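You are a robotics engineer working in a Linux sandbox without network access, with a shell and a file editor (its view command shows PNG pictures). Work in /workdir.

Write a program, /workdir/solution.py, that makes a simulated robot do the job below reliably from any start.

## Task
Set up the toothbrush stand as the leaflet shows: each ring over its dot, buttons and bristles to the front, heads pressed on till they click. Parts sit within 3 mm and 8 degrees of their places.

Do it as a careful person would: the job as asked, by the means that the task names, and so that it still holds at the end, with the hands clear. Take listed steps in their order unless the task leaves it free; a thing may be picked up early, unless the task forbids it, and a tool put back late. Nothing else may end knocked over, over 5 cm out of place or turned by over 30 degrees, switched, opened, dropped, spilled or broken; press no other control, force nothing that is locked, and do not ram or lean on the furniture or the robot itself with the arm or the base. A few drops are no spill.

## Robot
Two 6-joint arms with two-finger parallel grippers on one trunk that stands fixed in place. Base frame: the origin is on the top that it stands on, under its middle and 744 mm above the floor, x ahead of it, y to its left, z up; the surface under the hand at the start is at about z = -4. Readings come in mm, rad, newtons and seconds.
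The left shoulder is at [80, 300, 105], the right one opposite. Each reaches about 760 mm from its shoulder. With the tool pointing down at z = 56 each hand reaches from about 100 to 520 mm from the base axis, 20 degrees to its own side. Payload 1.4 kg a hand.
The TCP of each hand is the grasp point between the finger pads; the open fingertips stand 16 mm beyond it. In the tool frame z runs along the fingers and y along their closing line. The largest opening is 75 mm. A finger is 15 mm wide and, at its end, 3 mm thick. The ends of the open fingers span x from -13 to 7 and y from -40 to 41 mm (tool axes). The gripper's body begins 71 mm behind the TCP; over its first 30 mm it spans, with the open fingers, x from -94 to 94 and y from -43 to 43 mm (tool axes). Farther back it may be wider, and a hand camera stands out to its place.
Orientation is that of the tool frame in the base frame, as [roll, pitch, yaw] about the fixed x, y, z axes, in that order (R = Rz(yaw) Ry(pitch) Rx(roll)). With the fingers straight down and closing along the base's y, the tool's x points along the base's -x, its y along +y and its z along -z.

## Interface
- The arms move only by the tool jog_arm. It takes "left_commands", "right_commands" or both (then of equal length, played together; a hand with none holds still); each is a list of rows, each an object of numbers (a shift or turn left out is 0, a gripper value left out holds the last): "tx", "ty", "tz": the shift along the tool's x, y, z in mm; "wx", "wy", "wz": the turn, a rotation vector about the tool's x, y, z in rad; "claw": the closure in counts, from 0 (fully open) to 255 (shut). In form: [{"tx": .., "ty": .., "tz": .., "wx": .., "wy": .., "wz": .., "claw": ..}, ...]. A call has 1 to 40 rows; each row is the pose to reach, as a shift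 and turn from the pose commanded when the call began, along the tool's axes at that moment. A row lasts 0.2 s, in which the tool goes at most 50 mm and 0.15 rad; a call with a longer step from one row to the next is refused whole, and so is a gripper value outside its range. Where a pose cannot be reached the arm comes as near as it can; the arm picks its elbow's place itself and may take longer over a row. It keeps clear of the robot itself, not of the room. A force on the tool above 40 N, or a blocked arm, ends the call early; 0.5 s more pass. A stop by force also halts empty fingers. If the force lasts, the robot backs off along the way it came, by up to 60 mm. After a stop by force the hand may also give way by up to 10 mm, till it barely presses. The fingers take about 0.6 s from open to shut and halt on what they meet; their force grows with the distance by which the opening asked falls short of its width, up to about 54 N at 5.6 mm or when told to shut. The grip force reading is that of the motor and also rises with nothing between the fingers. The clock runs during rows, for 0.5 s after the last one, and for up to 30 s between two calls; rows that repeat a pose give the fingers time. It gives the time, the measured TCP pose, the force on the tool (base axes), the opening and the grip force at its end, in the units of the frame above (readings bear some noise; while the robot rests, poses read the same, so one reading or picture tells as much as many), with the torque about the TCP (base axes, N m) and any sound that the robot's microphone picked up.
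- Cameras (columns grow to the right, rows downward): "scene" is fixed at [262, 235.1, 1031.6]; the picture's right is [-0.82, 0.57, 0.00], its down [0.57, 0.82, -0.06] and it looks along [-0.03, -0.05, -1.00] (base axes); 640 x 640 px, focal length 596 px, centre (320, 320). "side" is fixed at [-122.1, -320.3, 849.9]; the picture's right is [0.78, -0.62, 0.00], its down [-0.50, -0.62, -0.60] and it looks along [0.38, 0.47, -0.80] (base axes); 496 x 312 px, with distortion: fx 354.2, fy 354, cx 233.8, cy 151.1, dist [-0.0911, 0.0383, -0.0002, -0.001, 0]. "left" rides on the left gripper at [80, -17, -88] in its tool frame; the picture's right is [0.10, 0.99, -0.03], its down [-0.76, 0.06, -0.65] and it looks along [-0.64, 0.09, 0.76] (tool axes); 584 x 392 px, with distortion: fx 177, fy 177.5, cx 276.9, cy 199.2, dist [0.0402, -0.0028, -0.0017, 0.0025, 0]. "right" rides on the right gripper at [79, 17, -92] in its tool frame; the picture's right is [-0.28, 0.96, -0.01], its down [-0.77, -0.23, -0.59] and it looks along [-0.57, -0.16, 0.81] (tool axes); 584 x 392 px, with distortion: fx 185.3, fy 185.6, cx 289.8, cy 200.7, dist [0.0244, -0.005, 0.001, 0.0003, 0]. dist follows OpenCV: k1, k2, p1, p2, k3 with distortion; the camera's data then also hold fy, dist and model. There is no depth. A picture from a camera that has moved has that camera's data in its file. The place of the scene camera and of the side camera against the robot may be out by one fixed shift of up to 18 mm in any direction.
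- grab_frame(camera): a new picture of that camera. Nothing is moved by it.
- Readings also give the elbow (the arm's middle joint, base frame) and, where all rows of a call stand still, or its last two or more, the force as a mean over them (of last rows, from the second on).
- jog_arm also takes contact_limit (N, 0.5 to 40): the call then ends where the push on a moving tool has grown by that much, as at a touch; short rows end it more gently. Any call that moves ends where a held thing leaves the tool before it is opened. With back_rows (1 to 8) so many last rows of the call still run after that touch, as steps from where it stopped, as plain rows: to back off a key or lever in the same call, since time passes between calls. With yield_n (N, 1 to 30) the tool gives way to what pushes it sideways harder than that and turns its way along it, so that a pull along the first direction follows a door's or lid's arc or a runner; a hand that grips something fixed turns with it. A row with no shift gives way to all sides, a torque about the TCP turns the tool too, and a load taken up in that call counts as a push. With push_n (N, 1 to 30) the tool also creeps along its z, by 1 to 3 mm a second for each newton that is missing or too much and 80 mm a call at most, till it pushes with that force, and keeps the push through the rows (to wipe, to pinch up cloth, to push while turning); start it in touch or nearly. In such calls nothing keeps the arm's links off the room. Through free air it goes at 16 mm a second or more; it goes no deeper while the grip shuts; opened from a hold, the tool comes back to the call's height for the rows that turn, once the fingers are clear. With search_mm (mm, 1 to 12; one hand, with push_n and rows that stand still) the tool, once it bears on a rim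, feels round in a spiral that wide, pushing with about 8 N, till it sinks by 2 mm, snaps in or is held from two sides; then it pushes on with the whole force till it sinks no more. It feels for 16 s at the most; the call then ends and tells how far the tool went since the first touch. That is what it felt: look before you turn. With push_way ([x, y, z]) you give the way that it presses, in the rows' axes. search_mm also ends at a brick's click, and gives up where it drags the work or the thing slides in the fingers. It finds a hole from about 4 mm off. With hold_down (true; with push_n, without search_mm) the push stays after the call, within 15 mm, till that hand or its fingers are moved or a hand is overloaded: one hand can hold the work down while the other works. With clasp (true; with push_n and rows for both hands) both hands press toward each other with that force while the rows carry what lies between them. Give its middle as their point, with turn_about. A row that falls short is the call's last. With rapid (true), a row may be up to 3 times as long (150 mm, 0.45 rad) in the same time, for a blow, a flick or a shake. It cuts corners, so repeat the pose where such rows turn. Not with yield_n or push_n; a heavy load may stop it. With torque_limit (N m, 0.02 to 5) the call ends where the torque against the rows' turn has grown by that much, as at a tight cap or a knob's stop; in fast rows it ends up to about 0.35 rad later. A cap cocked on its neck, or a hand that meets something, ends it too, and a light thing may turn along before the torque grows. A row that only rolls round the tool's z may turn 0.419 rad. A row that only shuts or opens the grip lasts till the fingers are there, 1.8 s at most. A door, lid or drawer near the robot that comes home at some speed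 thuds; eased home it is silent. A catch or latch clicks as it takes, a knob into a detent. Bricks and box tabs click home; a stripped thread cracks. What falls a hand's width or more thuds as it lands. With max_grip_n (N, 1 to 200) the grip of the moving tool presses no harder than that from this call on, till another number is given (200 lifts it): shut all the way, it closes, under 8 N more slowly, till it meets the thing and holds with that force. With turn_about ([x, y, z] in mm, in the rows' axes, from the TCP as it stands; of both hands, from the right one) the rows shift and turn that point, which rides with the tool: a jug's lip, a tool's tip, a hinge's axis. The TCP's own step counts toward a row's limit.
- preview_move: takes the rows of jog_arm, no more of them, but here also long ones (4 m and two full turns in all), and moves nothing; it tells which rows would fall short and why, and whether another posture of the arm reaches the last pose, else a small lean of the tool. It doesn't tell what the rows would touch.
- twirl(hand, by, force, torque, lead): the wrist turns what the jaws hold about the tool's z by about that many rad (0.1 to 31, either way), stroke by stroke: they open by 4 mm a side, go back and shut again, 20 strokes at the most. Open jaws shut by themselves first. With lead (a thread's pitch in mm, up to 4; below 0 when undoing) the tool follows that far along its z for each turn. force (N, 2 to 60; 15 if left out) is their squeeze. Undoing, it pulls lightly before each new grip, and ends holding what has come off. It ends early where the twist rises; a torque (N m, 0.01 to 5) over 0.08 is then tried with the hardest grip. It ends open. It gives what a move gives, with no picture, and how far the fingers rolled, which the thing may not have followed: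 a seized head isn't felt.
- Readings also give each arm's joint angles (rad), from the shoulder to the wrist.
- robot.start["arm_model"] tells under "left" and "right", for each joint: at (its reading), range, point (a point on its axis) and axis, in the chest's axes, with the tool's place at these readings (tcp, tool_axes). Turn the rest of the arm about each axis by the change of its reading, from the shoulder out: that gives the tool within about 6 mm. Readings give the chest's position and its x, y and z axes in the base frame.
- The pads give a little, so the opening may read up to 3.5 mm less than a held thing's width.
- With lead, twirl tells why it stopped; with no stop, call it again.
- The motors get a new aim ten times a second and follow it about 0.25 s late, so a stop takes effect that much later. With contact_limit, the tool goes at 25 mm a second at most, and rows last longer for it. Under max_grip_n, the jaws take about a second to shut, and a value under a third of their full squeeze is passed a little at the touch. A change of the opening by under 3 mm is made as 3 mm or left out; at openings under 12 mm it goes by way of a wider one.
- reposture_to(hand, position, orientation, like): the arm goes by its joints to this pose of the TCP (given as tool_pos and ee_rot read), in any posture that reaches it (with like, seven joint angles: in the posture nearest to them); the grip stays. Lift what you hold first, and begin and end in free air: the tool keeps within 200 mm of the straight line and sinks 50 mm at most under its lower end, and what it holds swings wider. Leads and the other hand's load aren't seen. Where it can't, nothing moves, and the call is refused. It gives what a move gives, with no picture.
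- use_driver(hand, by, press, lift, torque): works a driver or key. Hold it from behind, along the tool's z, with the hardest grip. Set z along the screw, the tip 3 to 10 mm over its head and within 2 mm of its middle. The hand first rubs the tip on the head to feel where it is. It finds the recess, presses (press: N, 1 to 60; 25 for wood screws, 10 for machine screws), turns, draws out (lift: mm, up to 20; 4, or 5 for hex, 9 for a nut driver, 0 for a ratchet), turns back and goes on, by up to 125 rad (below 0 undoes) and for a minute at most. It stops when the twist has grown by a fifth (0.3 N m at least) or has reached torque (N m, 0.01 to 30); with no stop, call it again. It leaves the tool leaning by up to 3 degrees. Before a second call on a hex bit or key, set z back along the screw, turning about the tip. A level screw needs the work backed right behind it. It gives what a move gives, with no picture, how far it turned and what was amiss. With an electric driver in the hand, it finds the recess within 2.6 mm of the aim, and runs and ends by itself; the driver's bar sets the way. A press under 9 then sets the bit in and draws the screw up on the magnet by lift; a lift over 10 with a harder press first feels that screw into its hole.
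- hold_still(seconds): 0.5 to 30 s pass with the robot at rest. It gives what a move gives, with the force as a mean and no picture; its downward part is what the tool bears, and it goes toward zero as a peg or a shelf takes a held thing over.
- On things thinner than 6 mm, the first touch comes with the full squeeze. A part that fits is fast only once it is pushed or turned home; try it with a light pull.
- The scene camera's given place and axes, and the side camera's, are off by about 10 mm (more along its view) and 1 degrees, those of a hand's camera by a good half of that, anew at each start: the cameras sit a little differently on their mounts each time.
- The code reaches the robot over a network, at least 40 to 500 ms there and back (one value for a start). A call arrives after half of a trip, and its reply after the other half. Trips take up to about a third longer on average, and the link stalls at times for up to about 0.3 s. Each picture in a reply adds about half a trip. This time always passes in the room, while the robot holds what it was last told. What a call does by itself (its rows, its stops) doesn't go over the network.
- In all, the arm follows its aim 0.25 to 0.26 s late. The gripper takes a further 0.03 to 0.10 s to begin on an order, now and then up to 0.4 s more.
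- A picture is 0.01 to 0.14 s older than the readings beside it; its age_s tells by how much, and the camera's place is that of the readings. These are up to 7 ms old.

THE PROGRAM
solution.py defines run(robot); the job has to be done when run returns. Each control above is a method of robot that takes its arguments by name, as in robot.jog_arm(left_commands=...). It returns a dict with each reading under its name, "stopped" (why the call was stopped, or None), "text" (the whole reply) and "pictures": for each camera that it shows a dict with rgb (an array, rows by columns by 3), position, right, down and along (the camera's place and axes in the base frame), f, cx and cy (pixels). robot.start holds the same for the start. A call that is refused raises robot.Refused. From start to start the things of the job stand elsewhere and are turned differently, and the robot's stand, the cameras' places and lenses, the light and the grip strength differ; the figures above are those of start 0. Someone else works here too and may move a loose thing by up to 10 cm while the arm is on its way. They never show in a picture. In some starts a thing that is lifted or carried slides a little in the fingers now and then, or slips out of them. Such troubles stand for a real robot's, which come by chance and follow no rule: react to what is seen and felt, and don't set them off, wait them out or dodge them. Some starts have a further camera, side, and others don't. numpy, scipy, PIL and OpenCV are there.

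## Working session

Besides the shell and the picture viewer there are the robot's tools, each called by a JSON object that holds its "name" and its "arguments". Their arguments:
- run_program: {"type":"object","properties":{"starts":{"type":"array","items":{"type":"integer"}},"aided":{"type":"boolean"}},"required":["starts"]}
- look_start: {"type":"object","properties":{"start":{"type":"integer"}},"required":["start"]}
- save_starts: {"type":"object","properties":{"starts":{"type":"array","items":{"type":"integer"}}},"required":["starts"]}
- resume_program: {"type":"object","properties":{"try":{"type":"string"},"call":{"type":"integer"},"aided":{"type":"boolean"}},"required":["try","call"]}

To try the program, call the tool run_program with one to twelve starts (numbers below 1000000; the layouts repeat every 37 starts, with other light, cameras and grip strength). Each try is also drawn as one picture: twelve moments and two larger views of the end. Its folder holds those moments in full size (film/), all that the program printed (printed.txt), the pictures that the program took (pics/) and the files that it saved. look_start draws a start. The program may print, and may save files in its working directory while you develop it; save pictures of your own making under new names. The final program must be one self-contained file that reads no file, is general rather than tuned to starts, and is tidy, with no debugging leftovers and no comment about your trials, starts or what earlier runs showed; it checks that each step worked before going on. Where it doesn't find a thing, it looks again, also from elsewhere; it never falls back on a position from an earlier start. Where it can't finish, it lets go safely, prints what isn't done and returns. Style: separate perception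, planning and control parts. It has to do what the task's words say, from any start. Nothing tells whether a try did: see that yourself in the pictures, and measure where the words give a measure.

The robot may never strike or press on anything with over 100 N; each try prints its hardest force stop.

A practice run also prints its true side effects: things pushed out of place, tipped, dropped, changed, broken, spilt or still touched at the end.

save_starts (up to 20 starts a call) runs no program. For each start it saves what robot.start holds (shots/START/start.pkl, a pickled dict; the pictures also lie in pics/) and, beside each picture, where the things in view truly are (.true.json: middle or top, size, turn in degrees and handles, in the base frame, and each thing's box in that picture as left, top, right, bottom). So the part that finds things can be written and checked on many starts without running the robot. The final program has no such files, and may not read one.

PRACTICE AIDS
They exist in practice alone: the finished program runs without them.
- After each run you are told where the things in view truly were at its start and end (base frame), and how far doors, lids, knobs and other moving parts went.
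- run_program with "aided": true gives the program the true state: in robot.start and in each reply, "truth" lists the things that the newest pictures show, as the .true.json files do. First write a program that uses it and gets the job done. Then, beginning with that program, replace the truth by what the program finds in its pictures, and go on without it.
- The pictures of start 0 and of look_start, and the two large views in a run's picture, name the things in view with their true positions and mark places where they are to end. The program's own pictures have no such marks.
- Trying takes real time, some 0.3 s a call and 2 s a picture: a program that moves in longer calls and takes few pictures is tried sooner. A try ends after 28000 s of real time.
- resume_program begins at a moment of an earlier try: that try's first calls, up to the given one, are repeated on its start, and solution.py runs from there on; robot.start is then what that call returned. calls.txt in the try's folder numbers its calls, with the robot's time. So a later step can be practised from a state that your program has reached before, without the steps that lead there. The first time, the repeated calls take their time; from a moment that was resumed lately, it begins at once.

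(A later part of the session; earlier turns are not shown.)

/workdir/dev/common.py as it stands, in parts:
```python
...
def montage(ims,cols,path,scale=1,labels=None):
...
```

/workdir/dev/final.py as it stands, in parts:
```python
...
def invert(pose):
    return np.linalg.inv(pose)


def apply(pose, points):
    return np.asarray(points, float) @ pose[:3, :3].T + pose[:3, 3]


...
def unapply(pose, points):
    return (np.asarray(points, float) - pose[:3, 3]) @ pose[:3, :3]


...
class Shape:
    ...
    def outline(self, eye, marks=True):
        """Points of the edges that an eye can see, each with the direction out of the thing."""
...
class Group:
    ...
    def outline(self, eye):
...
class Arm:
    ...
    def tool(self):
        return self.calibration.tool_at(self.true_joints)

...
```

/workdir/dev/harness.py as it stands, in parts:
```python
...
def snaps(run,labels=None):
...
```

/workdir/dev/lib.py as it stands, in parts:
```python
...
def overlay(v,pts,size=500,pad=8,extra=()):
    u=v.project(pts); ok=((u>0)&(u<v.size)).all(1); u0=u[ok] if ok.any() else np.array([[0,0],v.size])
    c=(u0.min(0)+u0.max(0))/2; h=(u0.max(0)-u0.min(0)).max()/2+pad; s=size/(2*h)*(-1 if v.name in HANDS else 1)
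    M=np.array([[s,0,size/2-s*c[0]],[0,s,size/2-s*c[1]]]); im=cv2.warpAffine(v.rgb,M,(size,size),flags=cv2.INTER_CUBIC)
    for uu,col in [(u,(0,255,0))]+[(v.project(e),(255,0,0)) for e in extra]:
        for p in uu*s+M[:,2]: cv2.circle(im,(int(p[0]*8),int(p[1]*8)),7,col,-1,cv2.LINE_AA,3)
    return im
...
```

View /workdir/pics/a.png

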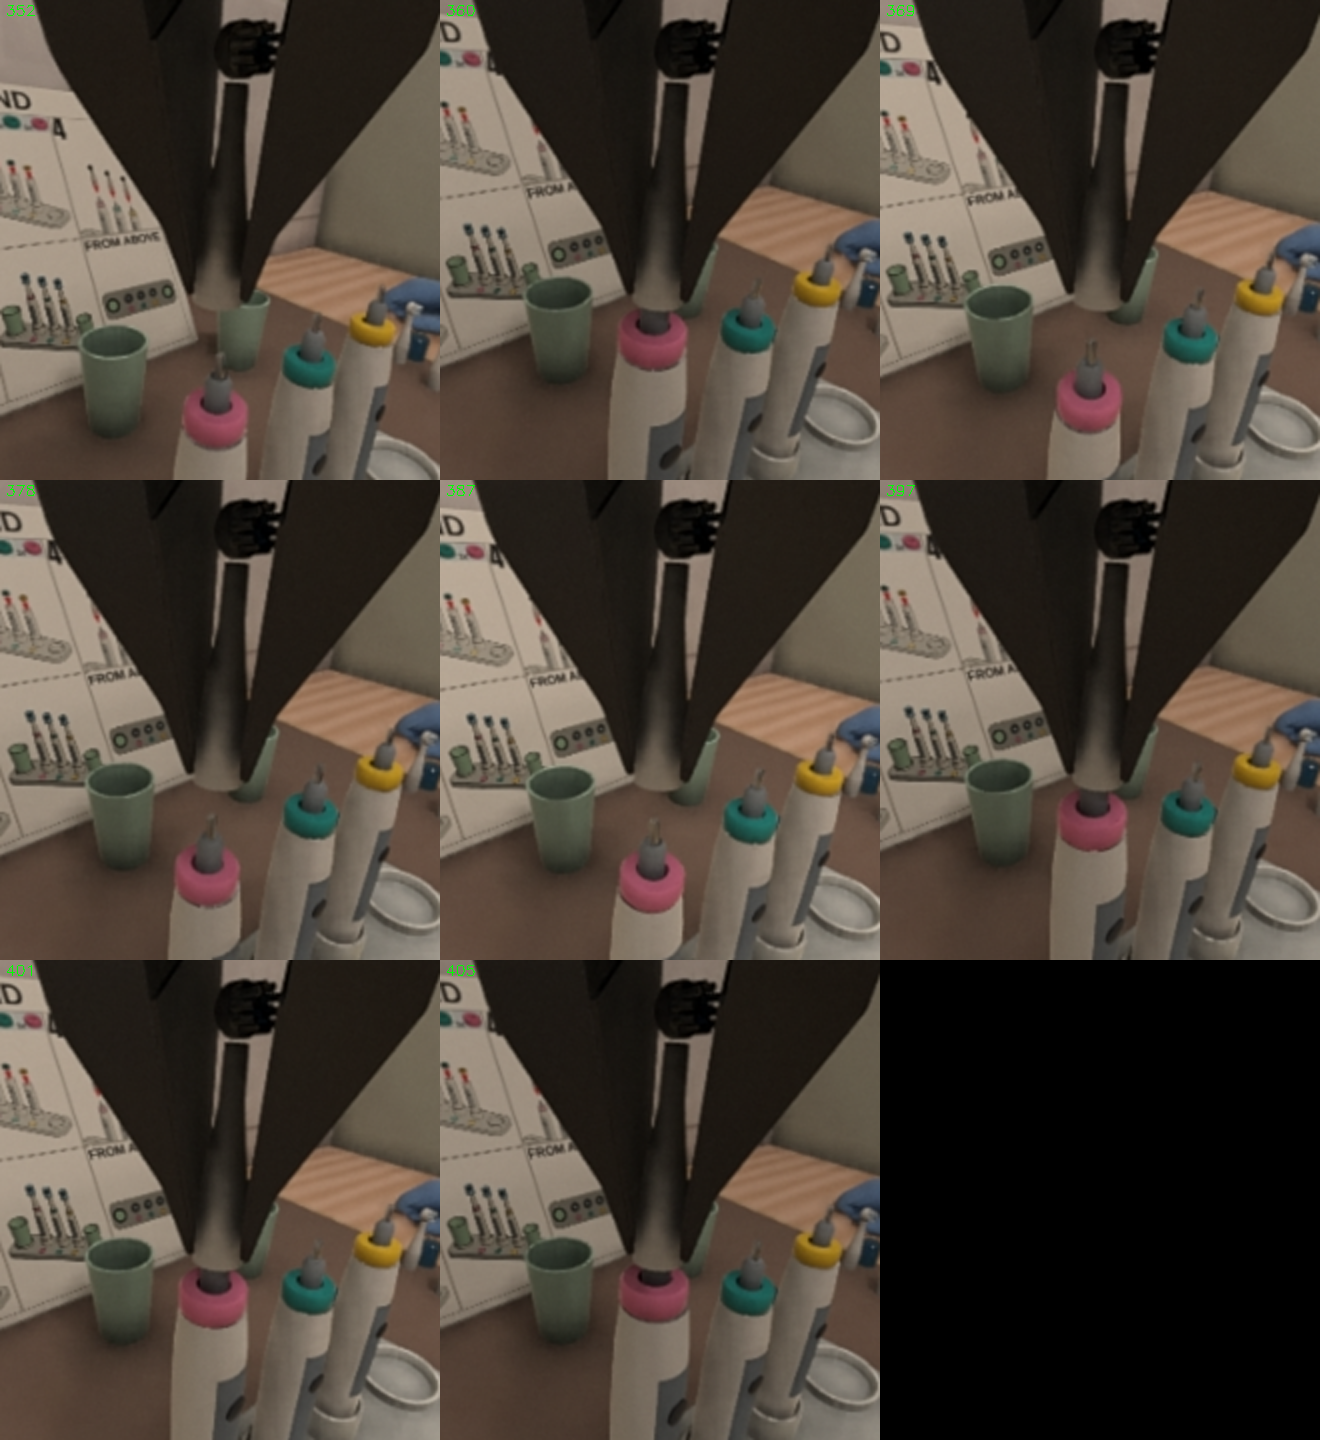

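```bash
cd /workdir; cp solution.py dev/solution_029.py; cat src/32_grips.py; sed -n 1,60p src/05_things.py; sh dev/freeze.sh 'limit=480'
```

```text
# ======================================================================================
# Planning: grips, and the places of the parts
# ======================================================================================

@dataclass(frozen=True)
class Handling:
    """How a kind of part is handled.

    Each hold is a height on the part's axis, and how far beyond the TCP that point lies. The part is lifted
    straight off the floor, and sinks by the plunge into its seat, which it enters a little toward the front.
    Once it is lower than the catch, it may be let go.
    """
    holds: tuple
    squeeze: float
    lean: float
    lift: float
    plunge: float
    catch: float
    entry: float = 0.0
    lying_holds: tuple = ()


HANDLINGS = {HANDLE: Handling(((76, 6), (55, 8)), squeeze=35, lean=0.4, lift=30, plunge=22, catch=15,
                              lying_holds=((65, 14), (32, 13), (90, 13))),
             RING: Handling(((4.5, 13.5),), squeeze=22, lean=0.3, lift=15, plunge=29, catch=7),
             HEAD: Handling(((11, 10.5), (20, 10.5), (14, 14)), squeeze=200, lean=0.3, lift=25, plunge=20, catch=0,
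                            lying_holds=((36, 13), (50, 13))),
             COVER: Handling(((19, 9), (14, 12), (15, 14.5)), squeeze=10, lean=0.4, lift=15, plunge=25, catch=12,
                             entry=1.4),
             CUP: Handling(((64, 0), (42, 8), (20, 10)), squeeze=15, lean=0.3, lift=15, plunge=8, catch=2)}
PLAYS = (14, 8)
LEANS, BEARINGS = np.radians(np.arange(-180, 180, 6)), np.radians(np.arange(0, 360, 7.5))
SPUN = np.add.outer(*[np.arange(len(BEARINGS))] * 2) % len(BEARINGS)
HOVER, SLIDE, SNAP_TRAVEL, HARDEST_PUSH = 15.0, 30.0, 9.0, 39.0


class Hold:
    """One way to hold a part: its width there, the opening to approach it with, and all grips.

    The grips are tool poses in the part's frame, by lean and bearing; the fingers close across its axis.
    """

    def __init__(self, part, height, depth, play):
        scale, (radii, heights) = part.shape.scale, np.transpose(part.kind.profile)
        self.widths_above = 2 * scale * np.interp(height + np.arange(70) / scale, heights, radii)
        self.point, self.width = height * scale * UP, self.widths_above[0]
        passage = self.width + 2 if part.kind is HEAD and part.lying else 2 * max(part.kind.radius * scale, 9.5)
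        self.opening = passage + play
        rotations = rot_z(BEARINGS) @ rot_y(np.pi - LEANS)[:, None]
        self.grips = make_pose(rotations, self.point - depth * rotations[..., 2])
        x, _, z = np.moveaxis(apply_all(invert(self.grips[:, 0]), part.shape.rims().reshape(-1, 3)), 2, 0)
        self.fits_hand = ~((z < -60) & ((x < 12) | (x > 55))).any(1, keepdims=True)

    def slides(self, shrinkage):
        """The ways by which the part may have slid down between the pads, if their gap has shrunk by so much."""
        return np.argmax(self.width - self.widths_above >= shrinkage - 0.3) + np.arange(-8, 17, 4)

    def squared(self, grip):
        """What a grip becomes as the pads close and centre the part between them."""
        grip = turned_about(self.point, swing(grip[:3, 1], grip[:3, 1] * [1, 1, 0])) @ grip
        return shifted(grip, unapply(grip, self.point)[1] * grip[:3, 1])


@dataclass
class Transfer:
    """A plan to move a part: the hand, the tool's pose in the part's frame, and the pose that the part is left in."""
    cost: float
    hand: str
    hold: Hold
    grip: np.ndarray
    goal: np.ndarray
    to_seat: bool


class GripPlanner:
    """Plans how a part, held in one way, gets to its seat: at once, or by way of a rest on the floor.

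    The shunned tool poses are those in which something went wrong before.
    """

    def __init__(self, part, seat, hold, reaches, shunned):
        self.part, self.seat, self.hold, self.reaches, self.shunned = part, seat, hold, reaches, shunned

    def grip_costs(self, hand, pose, rise, accepts=None):
        """How awkward each grip is with the part in a pose, and lifted from there; infinite where it cannot be done.

        Where there are few others, grips close to the robot's body count too, if the robot accepts them.
        """
        reach, tools = self.reaches[hand], pose @ self.hold.grips
        joints, lifted = (reach.calibration.joints_for(shifted(tools, height * UP)) for height in (0, rise))
        slack, slant = reach.calibration.slack(np.array([joints, lifted])).min(0), abs(tools[..., 2, 1])
        able = (slack > 0.05) & (tools[..., 2, 2] < 0.3) & (slant < 0.45) & self.hold.fits_hand
        able &= reach.travel(joints, lifted) < 40 + 4 * rise
        joints, lifted = joints[able], lifted[able]
        margins, heights, gaps = reach.room(joints)
        if pose is self.part.pose and not reach.terrain.scene.site.under_stand(pose[:3, 3]):
            margins = np.minimum(margins, 2 * replace(reach, opening=self.hold.width).room(joints)[0])
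        costs = (np.where((margins > 0) & (heights > -0.8) & (gaps > -28), 12 / np.maximum(margins, 1) ** 1.5, np.inf)
                 + 0.4 * np.maximum(1.5 - heights, 0) + 0.07 * np.maximum(12 - gaps, 0) + 0.04 / slack[able]
                 + 3 * slant[able] + 0.4 * joints[:, 4] ** 4)
        if self.part.kind is HEAD and pose is self.seat:
            costs += reach.strain(joints, HARDEST_PUSH - 6)
        tight = np.flatnonzero(np.isfinite(costs) & (gaps < 3))
        asked = 60 if accepts and np.isfinite(costs).sum() - len(tight) < 40 else 0
        for rank, k in enumerate(tight[np.argsort(costs[tight])]):
            if rank >= asked or not accepts(hand, [lifted[k], joints[k]]):
                costs[k] = np.inf
        out = np.full(able.shape, np.inf)
        out[able] = costs + (norm(pose[:2, 3] - reach.kinematics.base[:2]) / 530) ** 6
        for tool in self.shunned:
            out += 2.5 * np.exp(-(((tools - tool)[..., :3, :] / [0.6, 0.6, 0.6, 60]) ** 2).sum((-1, -2)))
        return out

    def station(self, pose, rise, accepts=None):
        """Grip costs by hand, lean and bearing."""
        return np.array([self.grip_costs(hand, pose, rise, accepts) for hand in HANDS])

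    @staticmethod
    def link(first, second):
        """The costs of going between two stations, by hand, lean, bearing and spin about the part's axis."""
        return first[..., None] + second[..., SPUN]

    def best(self, costs, pose, to_seat):
        hand, lean, bearing, spin = np.unravel_index(costs.argmin(), costs.shape)
        return Transfer(costs.min(), HANDS[hand], self.hold, self.hold.grips[lean, bearing],
                        pose @ make_pose(rot_z(BEARINGS[spin])), to_seat)

    def plans(self, rises, accepts, hindered):
        """Plans with ever more rests on the way. Of each, only the first transfer is given.

        A part that hinders another is only moved to a rest, well away from that.
        """
        part, spins = self.part, abs(wrap(BEARINGS))
        facing = {HANDLE: 1.8 + 0.8 * spins, HEAD: np.inf}.get(part.kind, 0.0)
        facing = np.where(spins > 0.01, facing, 0)
        start = self.station(part.pose, rises[0], accepts)
        if not np.isfinite(start).any():
            return
        end = self.station(self.seat, rises[1]) + 0.8 * abs(LEANS - HANDLINGS[part.kind].lean)[:, None]
        if not (hindered or part.kind is HEAD and part.lying):
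            yield self.best(self.link(start, end) + facing, self.seat, True)
        spots, uprights = free_spots(part, list(self.reaches.values()), hindered), []
        for turns in ([np.eye(3)], [lying_turn(part.kind, direction) for direction in around(6)]):
            plans = []
            for turn, spot in itertools.product(turns, spots):
                pose = resting_pose(part, turn, spot)
                if not self.reaches["left"].terrain.bears(replace(part, pose=pose)):
                    continue
                rest = self.station(pose, HOVER)
                onward = 3 + self.link(end, rest).min((0, 1, 2))
                onward = (onward[SPUN] + facing).min(1) + (np.inf if part.kind is HEAD and len(turns) > 1 else 0)
                for other, cost in uprights:
                    onward = np.minimum(onward, 3 + self.link(rest, other).min() + cost)
                if len(turns) == 1:
                    uprights.append((rest, onward.min()))
                plans.append(self.best(self.link(start, rest) + onward, pose, False))
            yield from sorted(plans, key=lambda plan: plan.cost)[:1]


def free_spots(part, reaches, hindered=None):
    """A few spots of open floor for a part, which lie well for some arms, and away from a part that it hinders."""
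    terrain = reaches[0].terrain
    site, size, half_length = terrain.scene.site, part.kind.radius + 8, part.shape.middle[2]
    spots = level_grid((140, -620), (470, 620), 15, 0).reshape(-1, 3)
    spots[:, 2], inside = site.floor(spots), site.inside_board(spots)
    spots = spots[(abs(inside) > size) & (inside > -130)]
    if hindered:
        spots = spots[norm(spots - hindered.middle) > 150]
    rings = [terrain.room(spots[:, None] + circle(radius, 3, around(24)))[0] >= 16
             for radius in np.r_[0, size / 2, np.arange(size, half_length + 90, 15)]]
    openness = np.logical_and.accumulate(rings).sum(0) - 2 * (abs(site.inside_board(spots)) < half_length + 5)
    ways = np.array([norm((spots - reach.kinematics.base)[:, :2]) for reach in reaches])
    costs = np.where(openness >= 3, abs(ways - 310).min(0) / 30 + ways.max(0) / 150 - openness, np.inf)
    chosen = []
    while len(chosen) < 5 and np.isfinite(costs).any():
        chosen.append(spots[costs.argmin()])
        costs[norm(spots - chosen[-1]) < 90] = np.inf
    return chosen


def free_stance(part, grip, reach):
    """A pose in which a held part can be stood on open floor, if there is one."""
    poses = np.array([make_pose(rot_z(BEARINGS), spot) for spot in free_spots(part, [reach])]).reshape(-1, 4, 4)
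    if not len(poses):
        return None
    low, high = (reach.calibration.joints_for(shifted(poses @ grip, height * UP)) for height in (0, HOVER + SLIDE))
    ease = np.where(reach.clearance(low) > 2, reach.calibration.slack(np.array([low, high])).min(0), -1)
    return poses[np.minimum(ease, 0.4).argmax()] if ease.max() > 0.05 else None


def lift_for(part, site):
    handling = HANDLINGS[part.kind]
    return handling.plunge + HOVER if site.under_stand(part.middle) else handling.lift


def plan_transfer(part, seat, reaches, accepts, shunned, hindered=None):
    """The best next move of a part toward its seat, if any. Other holds and less play are tried only at need."""
    handling, best = HANDLINGS[part.kind], None
    rises = lift_for(part, reaches["left"].terrain.scene.site), handling.plunge + HOVER
    holds = handling.holds + handling.lying_holds * int(part.lying)
    for rank, (play, (height, depth)) in enumerate(itertools.product(PLAYS, holds)):
        hold = Hold(part, height, depth, play)
        opened = {hand: replace(reach, opening=hold.opening) for hand, reach in reaches.items()}
        for plan in GripPlanner(part, seat, hold, opened, shunned).plans(rises, accepts, hindered):
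            plan.cost += rank
            best = plan if plan.cost < (best.cost if best else np.inf) else best
            if plan.cost < 7:
                break
        if best and best.cost < 12:
            break
    return best


def standoff(reach, tool):
    """A posture from which the open hand can slide to a tool pose along a straight line."""
    back = unit(tool[:3, 2] * [-1, -1, 0] + 0.01 * tool[:3, 0])
    outward = unit((tool[:3, 3] - reach.kinematics.base) * [1, 1, 0])
    best_cost, best = np.inf, None
    for direction in (-tool[:3, 2], UP, back + UP, back, UP + 0.5 * outward, UP + [0.6, 0, 0], 0.3 * UP + back,
                      UP - back, 0.3 * UP - back):
        distances = np.arange(0, 121, 6.0)
        joints = reach.calibration.joints_for(shifted(tool, distances[:, None] * unit(direction)))
        joints = joints[np.logical_and.accumulate(reach.calibration.slack(joints) > 0.005)]
        margins, heights, gaps = reach.room(joints)
        for k in range(4, len(joints)):
            cost = (distances[k] / 60 + 16 / max(min(margins[k], heights[k], 16), 0.1) + 0.1 * max(-gaps[k], 0)
                    + 20 * (margins[:k] < min(margins[0], 4)).any() + max(min(gaps[0], 0) - gaps[:k + 1].min(), 0))
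            if cost < best_cost - 0.1:
                best_cost, best = cost, joints[k]
    if best is None:
        raise Trouble("there is no room to draw the hand back")
    return best


@dataclass(eq=False)
class Place:
    """Where a part belongs on the stand, and the places below it that must be filled first."""
    kind: Kind
    colour: str
    side: str
    spot: np.ndarray
    below: tuple = ()
    done: bool = False
    tries: int = 0

    def __str__(self):
        return f"{self.colour} {self.kind.name} ({self.side})"

    def takes(self, part):
        return (part.kind, part.colour) == (self.kind, self.colour)

    def occupant(self, scene):
        """The part that was last known to be in this place or right over it."""
        seat = scene.site.spot(self.spot)
        return next((part for part in scene.parts if self.takes(part) and not part.lying
                     and norm(unapply(seat, part.pose[:3, 3]) / [12, 12, 50]) < 1), None)


STEPS = (HANDLE, RING, HEAD, COVER, CUP)


def leaflet_places(site, parts):
    """All places in the leaflet's order. Within a step, the one farthest from the loose parts comes first."""
    places = [Place(CUP, "mint", side, spot) for side, spot in zip(HANDS, CUP_SEATS)]
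    for side, socket, dot in zip(("left", "middle", "right"), SOCKETS, site.dot_colours):
        column = ()
        for kind, colour, spot in ((HANDLE, "white", (0, 0, 0)), (RING, dot, (0, 0, 125)), (HEAD, "white", (0, 0, 134)),
                                   (COVER, "blue", (0.8, 0, 182))):
            column += (Place(kind, colour, side, socket + spot, column),)
        places += column

    def rank(place):
        way = sum(norm(part.middle - site.spot(place.spot)[:3, 3]) for part in parts if part.kind is place.kind)
        return STEPS.index(place.kind), -way

    return sorted(places, key=rank)


# ======================================================================================
# The things of the job, at their nominal size
# ======================================================================================

class Shape:
    """A rigid thing, as creases that can show as edges and as a stack of thin discs.

    A crease is a point, a tangent and the normals of the two faces that meet there.
    A disc is a centre, an axis, a radius, the slope of its rim and half its thickness.
    """

    def __init__(self, scale):
        self.scale = scale
        self.creases = np.zeros((0, 4, 3))
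        self.marks = np.zeros((0, 4, 3))
        self.discs = np.zeros((0, 9))

    def middle(self):
        return UP * self.creases[:, 0, 2].max() / 2

    def bulk(self):
        """The point of the axis around which most of the thing lies."""
        return UP * np.average(self.discs[:, 2], weights=self.discs[:, 6] ** 2 * self.discs[:, 8])

    def add_wall(self, profile, centres, angles, pose=np.eye(4)):
        """Adds the creases of a profile of (radius, height) that is swept around some centres."""
        profile = self.scale * np.array(profile, float)
        steps = np.diff(np.vstack([profile[0] * [0, 1], profile, profile[-1] * [0, 1]]), axis=0)
        normals = unit(steps[:, ::-1] * [1, -1])
        for corner, below, above in zip(profile, normals, normals[1:]):
            rows = np.stack([self.scale * centres + circle(*corner, angles), circle(1, 0, angles + np.pi / 2),
                             circle(*below, angles), circle(*above, angles)], 1) @ pose[:3, :3].T
            rows[:, 0] += pose[:3, 3]
            self.creases = np.vstack([self.creases, rows])

    def add_round(self, profile, rotation=np.eye(3), position=(0, 0, 0)):
        pose = make_pose(rotation, self.scale * np.array(position))
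        self.add_wall(profile, 0, around(int(10 + 2 * max(radius for radius, _ in profile))), pose)
        for low, high in itertools.pairwise(self.scale * np.array(profile, float)):
            count = int(np.ceil((high[1] - low[1]) / 2.5))
            for share in (np.arange(count) + 0.5) / max(count, 1):
                radius, height = low + share * (high - low)
                disc = np.r_[apply(pose, height * UP), pose[:3, 2], radius, np.divide(*(high - low)),
                             (high[1] - low[1]) / count / 2]
                self.discs = np.vstack([self.discs, disc])

    def add_mark(self, points, tangents, normals):
        """Adds the border of a painted patch."""
        rows = np.stack(np.broadcast_arrays(self.scale * points, tangents, 0 * points, normals), 1)
        self.marks = np.vstack([self.marks, rows])

    def outline(self, eye, marks=True):
        """Points of the edges that an eye can see, each with the direction out of the thing."""
        creases = np.vstack([self.creases, self.marks]) if marks else self.creases
        sight = eye - creases[:, 0]
        first, second = ((creases[:, 2:] * sight[:, None]).sum(2) > 0.02 * norm(sight)[:, None]).T
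def run(robot): harness.go(robot,limit=480)
```

{"name": "run_program", "arguments": {"starts": [54,63], "aided": true}}

```text
start 54: the program ran to its end; ended at 1034 s after 481 calls; force stops 0; side effects: none; picture: runs/030_start54/film.png
truly, at the start (base frame, mm): toothbrush handle middle [164.0, 502.0, 81.0], turned 130.0 degrees; pink ring middle [352.0, 402.0, 10.0], turned -121.0 degrees; brush cover middle [219.0, -154.0, 19.0], turned -38.0 degrees; toothbrush handle middle [237.0, 513.0, 81.0], turned -114.0 degrees; teal ring middle [202.0, 407.0, 10.0], turned 133.0 degrees; brush cover middle [370.0, -125.0, 19.0], turned 46.0 degrees; toothbrush handle middle [311.0, 523.0, 81.0], turned -89.0 degrees; yellow ring middle [247.0, 400.0, 10.0], turned 21.0 degrees; brush cover middle [363.0, 51.0, 19.0], turned -150.0 degrees; mint rinsing cup middle [432.0, 222.0, 44.0], turned -23.0 degrees; mint rinsing cup middle [459.0, 71.0, 44.0], turned -20.0 degrees; brush head middle [251.0, -100.0, 42.0], turned -115.0 degrees; brush head middle [326.0, -82.0, 42.0], turned -162.0 degrees; brush head middle [373.0, -100.0, 42.0], turned -84.0 degrees; blue pyjama shorts middle [375.0, -336.0, 30.0], its own corners (two of the hem, then the upper outer ends) [[371.0, -385.0, -2.0], [488.0, -362.0, -2.0], [486.0, -252.0, 1.0], [334.0, -248.0, 0.0]], the middle of its top edge [448.0, -304.0, -2.0], 19% lying open; toothbrush work board middle [418.0, 225.0, 8.0], turned -82.0 degrees
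truly, at the end (base frame, mm): toothbrush handle middle [257.0, 257.0, 99.0], turned -84.0 degrees; pink ring middle [256.0, 257.0, 151.0], turned -107.0 degrees; brush cover middle [219.0, -154.0, 19.0], turned -38.0 degrees; toothbrush handle middle [264.0, 203.0, 99.0], turned -81.0 degrees; teal ring middle [263.0, 203.0, 151.0], turned -7.0 degrees; brush cover middle [370.0, -125.0, 19.0], turned 46.0 degrees; toothbrush handle middle [272.0, 149.0, 99.0], turned -81.0 degrees; yellow ring middle [273.0, 148.0, 151.0], turned 39.0 degrees; brush cover middle [363.0, 51.0, 19.0], turned -150.0 degrees; mint rinsing cup middle [432.0, 222.0, 44.0], turned -23.0 degrees; mint rinsing cup middle [459.0, 71.0, 44.0], turned -20.0 degrees; brush head middle [254.0, 257.0, 192.0], turned -82.0 degrees; brush head middle [224.0, -33.0, 42.0], turned -121.0 degrees; brush head middle [373.0, -100.0, 42.0], turned -84.0 degrees; toothbrush stand middle [253.0, 201.0, 25.0], turned -82.0 degrees; blue pyjama shorts middle [375.0, -336.0, 30.0], its own corners (two of the hem, then the upper outer ends) [[371.0, -385.0, -2.0], [488.0, -362.0, -2.0], [486.0, -252.0, 1.0], [334.0, -248.0, 0.0]], the middle of its top edge [448.0, -304.0, -2.0], 19% lying open
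[457] white head (middle): the white head has slid in the fingers
calls 481 cpu 130 real 1197 mem 315

start 63: the program ran to its end; ended at 1035 s after 481 calls; force stops 0; side effects: none; picture: runs/030_start63/film.png
truly, at the start (base frame, mm): toothbrush handle middle [206.0, 474.0, 76.0], turned -128.0 degrees; pink ring middle [192.0, 365.0, 7.0], turned 73.0 degrees; brush cover middle [234.0, -162.0, 16.0], turned 69.0 degrees; toothbrush handle middle [278.0, 473.0, 76.0], turned -105.0 degrees; teal ring middle [336.0, 369.0, 7.0], turned 173.0 degrees; brush cover middle [157.0, 42.0, 16.0], turned -113.0 degrees; toothbrush handle middle [349.0, 471.0, 76.0], turned -3.0 degrees; yellow ring middle [283.0, 396.0, 7.0], turned -179.0 degrees; brush cover middle [426.0, 80.0, 16.0], turned -166.0 degrees; mint rinsing cup middle [388.0, 131.0, 40.0], turned -56.0 degrees; mint rinsing cup middle [343.0, 31.0, 40.0], turned -10.0 degrees; brush head middle [199.0, -105.0, 38.0], turned -104.0 degrees; brush head middle [263.0, -129.0, 38.0], turned -103.0 degrees; brush head middle [333.0, -143.0, 38.0], turned -95.0 degrees; toothbrush work board middle [405.0, 169.0, 5.0], turned -91.0 degrees; blue pyjama shorts middle [271.0, -378.0, 27.0], its own corners (two of the hem, then the upper outer ends) [[259.0, -425.0, -5.0], [378.0, -422.0, -5.0], [394.0, -313.0, -2.0], [245.0, -284.0, -3.0]], the middle of its top edge [348.0, -358.0, -5.0], 19% lying open
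truly, at the end (base frame, mm): toothbrush handle middle [255.0, 225.0, 93.0], turned -91.0 degrees; pink ring middle [255.0, 225.0, 143.0], turned 110.0 degrees; brush cover middle [234.0, -162.0, 16.0], turned 69.0 degrees; toothbrush handle middle [254.0, 172.0, 93.0], turned -93.0 degrees; teal ring middle [253.0, 171.0, 143.0], turned -173.0 degrees; brush cover middle [157.0, 42.0, 16.0], turned -113.0 degrees; toothbrush handle middle [253.0, 119.0, 93.0], turned -89.0 degrees; yellow ring middle [252.0, 119.0, 143.0], turned -173.0 degrees; brush cover middle [426.0, 80.0, 16.0], turned -166.0 degrees; mint rinsing cup middle [388.0, 131.0, 40.0], turned -56.0 degrees; mint rinsing cup middle [343.0, 31.0, 40.0], turned -10.0 degrees; brush head middle [254.0, 225.0, 183.0], turned -93.0 degrees; brush head middle [253.0, 172.0, 183.0], turned -90.0 degrees; brush head middle [314.0, -180.0, 6.0], turned 0.0 degrees; blue pyjama shorts middle [271.0, -378.0, 27.0], its own corners (two of the hem, then the upper outer ends) [[259.0, -425.0, -5.0], [378.0, -422.0, -5.0], [394.0, -313.0, -2.0], [245.0, -284.0, -3.0]], the middle of its top edge [348.0, -358.0, -5.0], 19% lying open; green coupling middle [229.0, 655.0, 11.0], turned -99.0 degrees
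[434] white head (right): the white head has slid in the fingers
[466] white head (right): the white head is not where it should be
calls 481 cpu 129 real 1137 mem 325
```

```bash
cd /workdir; awk '$1>=365' runs/030_start54/log.txt | grep -v press | cut -c1-130 | head -60; echo; awk '$1>=415' runs/030_start63/log.txt | grep -v press | cut -c1-130 | head -50
```

```text
    blue cover [363  52  18] y0 t0 s0.88 {d[ 0.1  0.6 -1.4] t0} 
    mint cup [459  71  44] y0 t0 s0.84 {d[-0.5  0.2 -0.5] t0} 
    yellow ring [247 401   9] y0 t0 s0.80 {d[-0.1  0.6 -0.6] t0} 
    mint cup [432 223  43] y0 t0 s0.85 {d[-0.1  0.6 -1. ] t0} 
    white head [326 -83  41] y109 t0 s0.79 {d[-0.5 -0.7 -0.7] dy1 t0} 
    teal ring [202 408  10] y0 t0 s0.78 {d[ 0.5  0.7 -0.4] t0} 
    white head [373 -98  42] y-174 t0 s0.78 {d[-0.3  1.9 -0.3] dy0 t0} 
    pink ring [352 403  10] y0 t0 s0.76 {d[-0.2  1.1 -0.5] t0} 
    white handle [239 515  79] y90 t0 s0.78 {d[ 1.5  1.9 -2.2] dy-66 t0} 
    blue cover [ 369 -123   17] y0 t0 s0.76 {d[-0.9  1.5 -1.8] t0} 
    white handle [165 503  80] y103 t0 s0.70 {d[ 1.1  1.4 -1.3] dy63 t0} 
    blue cover [ 218 -153   17] y0 t0 s0.71 {d[-1.2  0.9 -1.7] t0} 
    white head [252 -99  42] y155 t0 s0.70 {d[ 0.8  1.1 -0.3] dy-0 t0} 
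    white handle [312 525  81] y-180 t0 s0.69 {d[ 0.8  2.1 -0.4] dy-1 t0}
366 examine white head [254 259 193] y-172 t1 s0.70 {d[0.5 1.2 1.5] dy0 t4}
366    found white head [255 260 192] y-172 t0 s0.36 {d[ 1.1  1.6 -0.4] dy0 t4}
370 examine white head [254 259 193] y-172 t1 s0.70 {d[0.5 1.2 1.5] dy0 t4}
370    found white head [256 260 192] y-171 t1 s0.46 {d[ 1.6  1.6 -0.1] dy1 t4}
370 verify white head (left) [-0.26 -0.68  0.22] 1.13
374 examine white head [326 -83  41] y109 t0 s0.79 {d[-0.5 -0.7 -0.7] dy1 t0}
374    found white head [327 -90  41] y108 t0 s0.57 {d[ 1.5 -7.6 -1.1] dy-0 t0}
374 plan white head (middle) right 7.15 False
379 watch
385 at grip white head [327 -90  41] y108 t0 s0.79 {d[ 1.5 -7.6 -1.1] dy-0 t0} 1.26 [0.1 0.9 0.8]
386 gripped 13.60 14.91 [ 0.5 -0.7  2.4]
387 lifted None white head [327 -90  64] y108 t1 s0.79 {d[ 1.2 -8.8 -0.5] dy-0 t1} 13.30
390    lower 8.00 [-0.12 -0.31 -0.18] [-0.2 -0.4  0.9]
391    lower 2.50 [-0.22 -0.28  0.87] [-0.7 -0.2  0.4]
392    lower -0.50 [-0.73 -1.19  0.53] [-0.3  0.1  2.7]
398 examine white head [229 -36  42] y150 t0 s0.79 {d[ 7.4 -3.  -0.4] dy-0 t0}
398    found white head [222 -32  41] y149 t0 s0.69 {d[ 0.5  0.5 -0.8] dy-1 t0}
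398 plan white head (middle) left 2.18 True
403 watch
411 at grip white head [222 -32  41] y149 t0 s0.79 {d[ 0.5  0.5 -0.8] dy-1 t0} 0.40 [-2.8  0.9  6. ]
412 gripped 13.60 14.91 [0.1 0.1 1.3]
413 lifted None white head [222 -33  63] y149 t0 s0.79 {d[-0.8  0.5 -0.5] dy-1 t1} 13.60
416 in hand white head [263 203 225] y-172 t0 s0.50 {d[-3.9  1.  -4.5] dy-1 t0} 0.93 False False
416 hover white head [264 204 228] y-172 t0 s0.79 {d[-3.   1.6 -1. ] dy-1 t0} 13.60
416    target 0.71 0.77 [ 1.68  0.49 -0.78] 1.91
417    lower 19.00 [ 0.38 -0.37  0.76] [ 0.7 -1.   1. ]
418    lower 13.50 [-0.3   0.11  0.91] [0.1 0.  0.9]
419    lower 9.00 [-0.4   0.88  0.07] [ 1.1 -0.1  1.3]
420    lower 4.25 [-0.85  0.49 -0.84] [0.2 0.  1.8]
421    lower -0.50 [ 0.38 -0.1   2.8 ] [ 0.2 -1.1  1. ]
422 down white head [265 204 203] y-172 t1 s0.79 {d[-3.4  0.9 -0.4] dy-1 t1}
446 jam white head [265 200 202] y-172 t1 s0.79 {d[-3.6  0.4 -0.6] dy-1 t1}
448 in hand white head [268 203 221] y-171 t8 s0.60 {d[ 0.3  0.6 -5.9] dy0 t1} 0.94 False True
449    lower 19.00 [-0.15 -0.71  0.66] [ 1.5 -0.1  0. ]
450    lower 13.50 [ 0.47 -0.1   0.32] [0.5 0.  0.6]
451    lower 9.00 [ 0.1  -0.03 -0.47] [0.6 0.4 0.9]
452    lower 4.25 [ 1.3  -1.63  2.25] [ 0.6 -0.4  1.4]
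453    lower -0.50 [ 7.57 -2.23  7.4 ] [-0.6 -1.3  4.6]
455 jam white head [266 202 207] y-172 t0 s0.79 {d[ 0.1  1.8 -5.1] dy-0 t7}
457 in hand white head [262 204 232] y-174 t7 s0.00 {d[-3.   2.3  1.5] dy-2 t6} 1.00 False True
457 PRINT white head (middle): the white head has slid in the fingers
461 in hand white head [223 -31  68] y151 t4 s0.00 {d[ 0.1 -1.4  2. ] dy-1 t1} 1.00 False True
462    lower 18.00 [-0.91  2.14 -3.9 ] [ 0.9 -2.  -0.4]
463    lower 12.50 [ 0.02  0.71 -0.17] [ 0.7 -1.1 -0.4]
464    lower 8.00 [-0.16  1.24 -0.72] [-0.4  0.5  1.1]
465    lower 3.75 [0.76 0.22 0.96] [0.2 0.4 0.7]

    teal ring [337 369   7] y0 t0 s0.95 {d[ 0.5  0.3 -0.3] t0} 
    mint cup [388 130  40] y0 t0 s0.91 {d[ 0.1 -0.6  0.4] t0} 
    mint cup [342  31  40] y0 t0 s0.90 {d[-0.5 -0.4  0.3] t0} 
    yellow ring [284 397   7] y0 t0 s0.91 {d[ 0.9  1.2 -0.3] t0} 
    pink ring [193 367   7] y0 t0 s0.86 {d[ 0.8  1.6 -0.2] t0} 
    blue cover [ 233 -162   15] y0 t0 s0.81 {d[-1.4 -0.2 -1.4] t0} 
    blue cover [156  42  15] y0 t0 s0.81 {d[-0.6  0.5 -1.1] t0} 
    white head [ 333 -144   38] y175 t0 s0.81 {d[ 0.2 -0.6 -0.1] dy-0 t0} 
    white handle [279 474  76] y164 t0 s0.80 {d[1.  0.8 0.3] dy-1 t0} 
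    white handle [207 475  76] y129 t0 s0.78 {d[1.1 1.5 0.1] dy-13 t0} 
    white handle [351 472  77] y-94 t0 s0.80 {d[2.  0.8 0.6] dy-1 t0} 
    white head [ 264 -130   38] y168 t0 s0.78 {d[ 0.7 -0.7  0.4] dy1 t0} 
    white head [ 199 -105   38] y167 t0 s0.71 {d[-0.3 -0.1  0. ] dy1 t0} 
    blue cover [425  79  16] y0 t0 s0.91 {d[-0.6 -0.9 -0.5] t0}
418 at grip white head [ 333 -144   37] y176 t0 s0.81 {d[ 0.3 -1.2 -0.7] dy1 t0} 0.86 [ 0.3 -0.8 -0.7]
419 gripped 13.30 14.38 [ 0.3 -0.6  1.1]
420 lifted None white head [ 334 -145   62] y175 t0 s0.81 {d[-0.4 -1.4 -0.5] dy0 t0} 13.30
423 in hand white head [250 116 212] y179 t7 s0.00 {d[-0.6 -5.6  0.3] dy1 t1} 1.00 False True
423 hover white head [251 116 212] y178 t7 s0.81 {d[-0.2 -5.6 -0.2] dy0 t1} 13.30
423    target 0.85 0.79 [ 1.26 -0.96  0.92] -0.74
424    lower 19.00 [ 0.9  -0.01  3.59] [-0.8 -2.6 -2.2]
430    lower 13.50 [0.61 1.16 5.91] [0.7 0.  0.6]
432 jam white head [253 117 215] y178 t1 s0.81 {d[-0.6 -4.9 -0.5] dy0 t7}
434 in hand white head [257 131 227] y177 t28 s0.00 {d[2.6 9.5 4.2] dy-1 t7} 1.00 False True
434 PRINT white head (right): the white head has slid in the fingers
439 in hand white head [ 332 -150   53] y174 t21 s0.00 {d[ 0.4  0.7 -0.1] dy-2 t21} 1.00 False True
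440    lower 18.00 [-0.74 -0.9   1.93] [-1.5 -0.3  0. ]
441    lower 12.50 [0.19 0.12 0.45] [ 1.2 -0.7  1.8]
442    lower 8.00 [-0.94 -0.37 -0.87] [ 0.8  1.6 -0.4]
443    lower 3.75 [-1.25  0.13  0.17] [-1.1  0.1  0.9]
444    lower -0.50 [-0.9  -0.86  2.14] [-0.1 -0.9  2.6]
456 stand
456    stand 0.69 [ 0.75 -1.06  0.78]
462 examine white head [ 332 -145   37] y176 t0 s0.81 {d[18.5 34.9 30.9] dy-94 t100}
462    found white head [ 322 -139   39] y115 t0 s0.00 {d[ 8.5 41.2 33. ] dy-155 t100}
466 examine white head [ 332 -145   37] y176 t0 s0.81 {d[18.5 34.9 30.9] dy-94 t100}
466    found white head [ 314 -160   41] y-122 t31 s0.23 {d[ 0.3 20.4 35.1] dy-32 t100}
466 PRINT white head (right): the white head is not where it should be
471 search [ 332. -145.   13.]
471    guess white head [ 313 -179    6] y158 t100 s0.71 {d[-0.8  0.8 -0.5] dy-112 t100}
475 examine white head [ 313 -179    6] y158 t100 s0.71 {d[-0.8  0.8 -0.5] dy-112 t100}
475    found white head [ 313 -181    7] y135 t99 s0.73 {d[-0.9 -1.4  1.5] dy-135 t100}
479 examine white head [ 313 -181    7] y135 t99 s0.71 {d[-0.9 -0.7  0.9] dy-135 t100}
479    found white head [ 314 -180    7] y152 t100 s0.77 {d[ 0.  -0.3  1. ] dy-118 t100}
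479 plan white head (right) right 10.53 False
```

```bash
cd /workdir; cat dev/show.py; cat src/10_robot_shape.py; grep calibration runs/030_*/log.txt runs/028_*/log.txt | awk 'NR%2==0'; grep -h "found\|at grip\| hover\|target" runs/030_start54/log.txt | cut -c1-110 | awk 'NR<=30'
```

```text
"show.py run label n... : overlays of the part in those snaps"
from harness import *
ims=[];L=[]; a=sys.argv; full='full' in a; ns=[int(x) for x in a[3:] if x.isdigit()]
for l,n,V,S,p,T in snaps(a[1],tuple(a[2].split(','))):
    if n in ns:
        for v in V[-2:]:
            Q=[p] if p else S.parts; pts=np.vstack([apply(q.pose,q.shape.outline(unapply(q.pose,v.eye))[0]) for q in Q])
            if full:
                im=v.rgb.copy()
                for u in v.project(pts[::3]): cv2.circle(im,(int(u[0]),int(u[1])),0,(0,255,0))
                ims.append(im[::-1,::-1])
            else: ims.append(overlay(v,pts[::2],300,25))
            L.append(f'{l} {n}')
montage(ims,min(len(ims),2 if full else 4),'a.png',1,L)


class Hull:
    """A convex piece of the robot."""

    def __init__(self, corners):
        self.corners = np.array(corners, float)
        self.faces = ConvexHull(self.corners)
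        ends = self.corners[self.faces.simplices]
        self.rim = np.unique(np.linspace(ends, np.roll(ends, 1, 1), 5).reshape(-1, 3).round(3), axis=0)

    @classmethod
    def box(cls, xs, ys, zs):
        return cls(list(itertools.product(xs, ys, zs)))

    @classmethod
    def loft(cls, *sections):
        """The hull of rectangles, each given by its x range, y range and z."""
        return cls([(x, y, z) for xs, ys, z in sections for x in xs for y in ys])

    @functools.cache
    def skin(self, spacing, padding):
        """Points all over the surface, some way out from it."""
        points = []
        for (first, *rest), plane in zip(self.corners[self.faces.simplices], self.faces.equations):
            shares = np.linspace(0, 1, int(2 * norm(rest - first).max() / spacing) + 2)
            shares = np.array([pair for pair in itertools.product(shares, shares) if sum(pair) < 1.001])
            points.append(first + shares @ (rest - first) + padding * plane[:3])
        points = np.vstack(points)
        points = points[np.argsort(-norm(points - self.corners.mean(0)))]
        return points[np.unique(np.floor(points / spacing), axis=0, return_index=True)[1]]


class ArmShape:
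    """The room that an arm takes up."""

    FINGER = (((-3, 5), 3, 16), ((-30, 6), 7.5, -9), ((-54, 6), 17, -30), ((-96, 6), 26, -48), ((-96, 6), 27, -66))
    PALM, NECK = Hull.box((-96, 8), (-44, 44), (-95, -63)), Hull.box((-76, -12), (-32, 32), (-200, -92))
    LINK_WIDTHS = ((36, 44), (34, 36), (34, 36))
    SKINS = ((4, 0), (7, 0), (9, 1)) * 2 + ((11, 2), (8, 3), (8, 3), (11, 2)) + ((18, 6),) * 3

    def __init__(self, kinematics, mount):
        self.kinematics = kinematics
        self.fingers = [(side, Hull.loft(*[(xs, (0, side * thick), z) for xs, thick, z in sections]))
                        for side in (-1, 1) for sections in (self.FINGER[:2], self.FINGER[1:3], self.FINGER[2:])]
        housing = apply(mount, Hull.box((-15, 15), (-12, 22), (-34, 0)).corners)
        strut = Hull.box((-7, 7), (-7, 7), (-7, 7)).corners
        self.camera = (Hull(housing), Hull(np.vstack([strut + housing.mean(0), strut + [-15, 0, -125]])))
        self.links = [Hull.box((-thick, thick), (-wide, wide), (-thick, length + thick))
                      for (thick, wide), length in zip(self.LINK_WIDTHS, kinematics.lengths[1:])]

    def hand(self, tool, opening):
        """The gripper's hulls, each with its pose."""
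        return ([(hull, tool @ make_pose(position=(0, side * opening / 2, 0))) for side, hull in self.fingers]
                + [(self.PALM, tool)])

    def limbs(self, joints):
        points, axes, _ = self.kinematics.frames(joints)
        pieces = []
        for k, hull in enumerate(self.links, 1):
            along, across = unit(points[..., k + 1, :] - points[..., k, :]), axes[..., k, :]
            pieces.append((hull, make_pose(np.stack([np.cross(across, along), across, along], -1), points[..., k, :])))
        return pieces

    def whole(self, joints, tool, opening):
        return self.hand(tool, opening) + [(hull, tool) for hull in (*self.camera, self.NECK)] + self.limbs(joints)

    def skin(self, joints, tools, opening):
        """For several postures, points on the hand and on the rest of the arm beyond the shoulder."""
        pieces = self.whole(joints, tools, opening)
        clouds = [hull.skin(*fineness) for (hull, _), fineness in zip(pieces, self.SKINS)]
        clouds[-3] = clouds[-3][clouds[-3][:, 2] > 130]
        clouds = [apply_all(poses, cloud) for (_, poses), cloud in zip(pieces, clouds)]
        return np.concatenate(clouds[:-4], 1), np.concatenate(clouds[-4:], 1)

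    def gap_to_body(self, joints, hand):
        """For several postures, how far points on the hand keep from the arm's links, its foot and the mast's foot."""
        ends, _, tools = self.kinematics.frames(joints)
        ends, points = np.float32(ends[:, None]), apply_all(tools, hand)
        gaps = []
        for centre, size in ((self.kinematics.base * [1, 1, 0], (22, 89, 18)), (0, (30, 30, 100))):
            gaps.append(norm(np.maximum(abs(points - np.float32(centre)) - np.float32(size), 0)).min(1) - 20)
        for k in (1, 2):
            offsets, link = points - ends[:, :, k], ends[:, :, k + 1] - ends[:, :, k]
            shares = np.clip((offsets * link).sum(2) / (link ** 2).sum(2), 0, 1)
            gaps.append(norm(offsets - shares[..., None] * link).min(1) - max(self.LINK_WIDTHS[k - 1]))
        return np.min(gaps, 0)
runs/030_start54/log.txt:76 calibration 806 4016 0.25 [1.02 0.32 0.33 0.52 1.07 0.95]
runs/030_start63/log.txt:76 calibration 618 3092 0.24 [0.77 0.22 0.31 0.56 0.59 0.47]
runs/028_start15/log.txt:78 calibration 995 5228 0.24 [1.07 0.19 0.24 0.44 0.82 0.73]
runs/028_start16/log.txt:78 calibration 774 4055 0.25 [0.76 0.2  0.28 0.51 0.63 0.54]
runs/028_start17/log.txt:76 calibration 950 5062 0.24 [1.04 0.33 0.34 0.55 1.22 0.93]
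runs/028_start18/log.txt:74 calibration 917 4653 0.24 [0.63 0.33 0.38 0.57 0.8  0.55]
runs/028_start19/log.txt:78 calibration 940 4726 0.22 [0.75 0.26 0.32 0.56 0.61 0.62]
runs/028_start21/log.txt:78 calibration 801 4175 0.24 [0.84 0.16 0.16 0.29 0.68 0.43]
runs/028_start22/log.txt:78 calibration 941 5107 0.23 [0.92 0.18 0.22 0.46 0.6  0.6 ]
runs/028_start24/log.txt:76 calibration 1000 5506 0.24 [0.58 0.26 0.35 0.57 0.65 0.52]
runs/028_start25/log.txt:76 calibration 752 3984 0.23 [0.6  0.25 0.33 0.52 0.52 0.35]
runs/028_start26/log.txt:76 calibration 853 4536 0.23 [0.63 0.3  0.38 0.56 0.54 0.42]
runs/028_start27/log.txt:78 calibration 726 3637 0.21 [0.54 0.19 0.27 0.5  0.41 0.4 ]
runs/028_start30/log.txt:78 calibration 955 4909 0.23 [0.52 0.3  0.37 0.54 0.58 0.52]
83    found white handle [312 523  80] y-179 t0 s0.61 {d[ 1.1 -0.4 -1. ] dy0 t0}
90 at grip white handle [312 523  80] y-179 t0 s0.69 {d[ 1.   0.3 -0.8] dy0 t0} 0.88 [ 0.3 -0.5  0.6]
95 hover white handle [269 149 133] y-172 t1 s0.69 {d[ 0.4  0.1 -1.2] dy0 t1} 24.50
95    target 0.96 0.74 [ 3.15  1.28 -1.26] 3.24
110    found white handle [273 149  99] y-172 t0 s0.67 {d[ 0.6  0.2 -0.3] dy-1 t0}
114    found white handle [239 515  79] y156 t0 s0.68 {d[ 2.5  1.7 -1.9] dy0 t0}
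124 at grip white handle [239 515  79] y156 t0 s0.78 {d[ 2.2  1.8 -2. ] dy0 t0} 1.29 [-0.1 -0.1  0.1]
129 hover white handle [263 203 137] y151 t0 s0.78 {d[-0.7  1.  -2.5] dy-0 t1} 23.40
129    target 0.88 0.73 [-0.1   0.84 -2.02] 2.16
145    found white handle [263 203 100] y150 t0 s0.62 {d[-1.1  0.   0.5] dy-1 t0}
152 at grip white handle [264 204  99] y150 t0 s0.78 {d[-0.2  0.5 -0.2] dy-1 t0} 1.24 [1.6 1.  1. ]
157 hover white handle [261 204 134] y-172 t1 s0.78 {d[-0.6  0.5 -0.1] dy0 t1} 22.80
157    target 0.84 0.42 [ 1.64 -1.56  0.12] 1.70
173    found white handle [265 202  99] y-173 t0 s0.63 {d[ 0.5 -0.1 -0.3] dy-1 t0}
177    found white handle [166 503  80] y40 t0 s0.69 {d[ 2.   0.7 -0.6] dy-0 t0}
185 at grip white handle [166 503  80] y40 t0 s0.70 {d[ 1.7  0.9 -0.8] dy-0 t0} 1.17 [1.  1.1 0.2]
191 hover white handle [258 259 134] y-172 t0 s0.70 {d[ 0.2  2.2 -1.6] dy-0 t1} 24.10
191    target 0.93 0.42 [-0.11 -2.03 -0.98] 2.05
205    found white handle [256 259  98] y-175 t0 s0.43 {d[ 0.2  1.7 -0.8] dy-2 t0}
209    found white handle [256 258  98] y-175 t0 s0.53 {d[ 0.1  1.3 -0.8] dy-2 t0}
213    found yellow ring [248 401  10] y0 t0 s0.76 {d[ 1.2  0.8 -0.3] t0}
221 at grip yellow ring [248 401  10] y0 t0 s0.80 {d[ 0.8  0.7 -0.4] t0} 2.33 [-1.3  0.7  6.8]
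225 hover yellow ring [271 146 194] y14 t0 s0.80 {d[-1.3  2.1 -1.4] t0} 19.90
225    target 0.89 0.65 [ 3.03  0.06 -2.01] 3.39
242    found yellow ring [272 149 150] y16 t0 s0.70 {d[-0.8 -0.2 -0.6] t0}
246    found teal ring [204 410   9] y0 t0 s0.92 {d[ 2.1  2.9 -0.8] t0}
253 at grip teal ring [204 409   9] y0 t0 s0.78 {d[ 1.6  2.3 -0.7] t0} 2.25 [-0.8 -1.3  5.8]
258 hover teal ring [263 201 193] y-143 t1 s0.78 {d[-1.5  1.4 -0.7] t1} 20.30
258    target 0.91 0.89 [ 1.83  0.02 -1.65] 2.39
275    found teal ring [265 203 151] y-142 t0 s0.81 {d[ 0.2 -0.2 -0.1] t0}
```

```bash
cd /workdir; cat > dev/t100.py <<'E'
from harness import *
ims=[];L=[]
for run,ns in (('030_start54',(385,411,416,422)),('030_start63',(418,423,432))):
    for l,n,V,S,p,T in snaps(run,('at grip','hover','down','jam')):
        if n in ns:
            v=V[-1]; pts=apply(p.pose,p.shape.outline(unapply(p.pose,v.eye))[0])
            tips=apply(v.tool,np.array([(x,s*(v.opening/2+y),16) for s in(-1,1) for x in(-3,5) for y in (0,3)]))
            ims.append(overlay(v,pts[::3],380,25,[tips])); L.append(f'{l} {n}'); print(l,n,v.name,(invert(v.tool)@v.pose)[:3,3],v.tool[:3,2],v.eye)
montage(ims,4,'a.png',1,L)
E
python dev/t100.py
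```

```text
at grip 385 right [ 83.6   24.29 -85.96] [-0.    0.01 -1.  ] [ 329.4  -176.7   111.13]
at grip 411 left [ 75.37 -12.22 -77.03] [ 0.43 -0.25 -0.87] [122.2   12.73  53.7 ]
hover 416 left [ 75.37 -12.22 -77.03] [ 0.5   0.07 -0.86] [158.96 175.75 240.31]
down 422 left [ 75.37 -12.22 -77.03] [ 0.51  0.06 -0.86] [159.24 176.79 214.  ]
at grip 418 right [ 84.82  15.17 -95.56] [ 0.17  0.47 -0.87] [ 276.45 -257.16   61.56]
hover 423 right [ 84.82  15.17 -95.56] [ 0.14  0.47 -0.87] [200.8    3.51 238.38]
jam 432 right [ 84.82  15.17 -95.56] [ 0.11  0.37 -0.92] [204.09   8.33 255.87]
```

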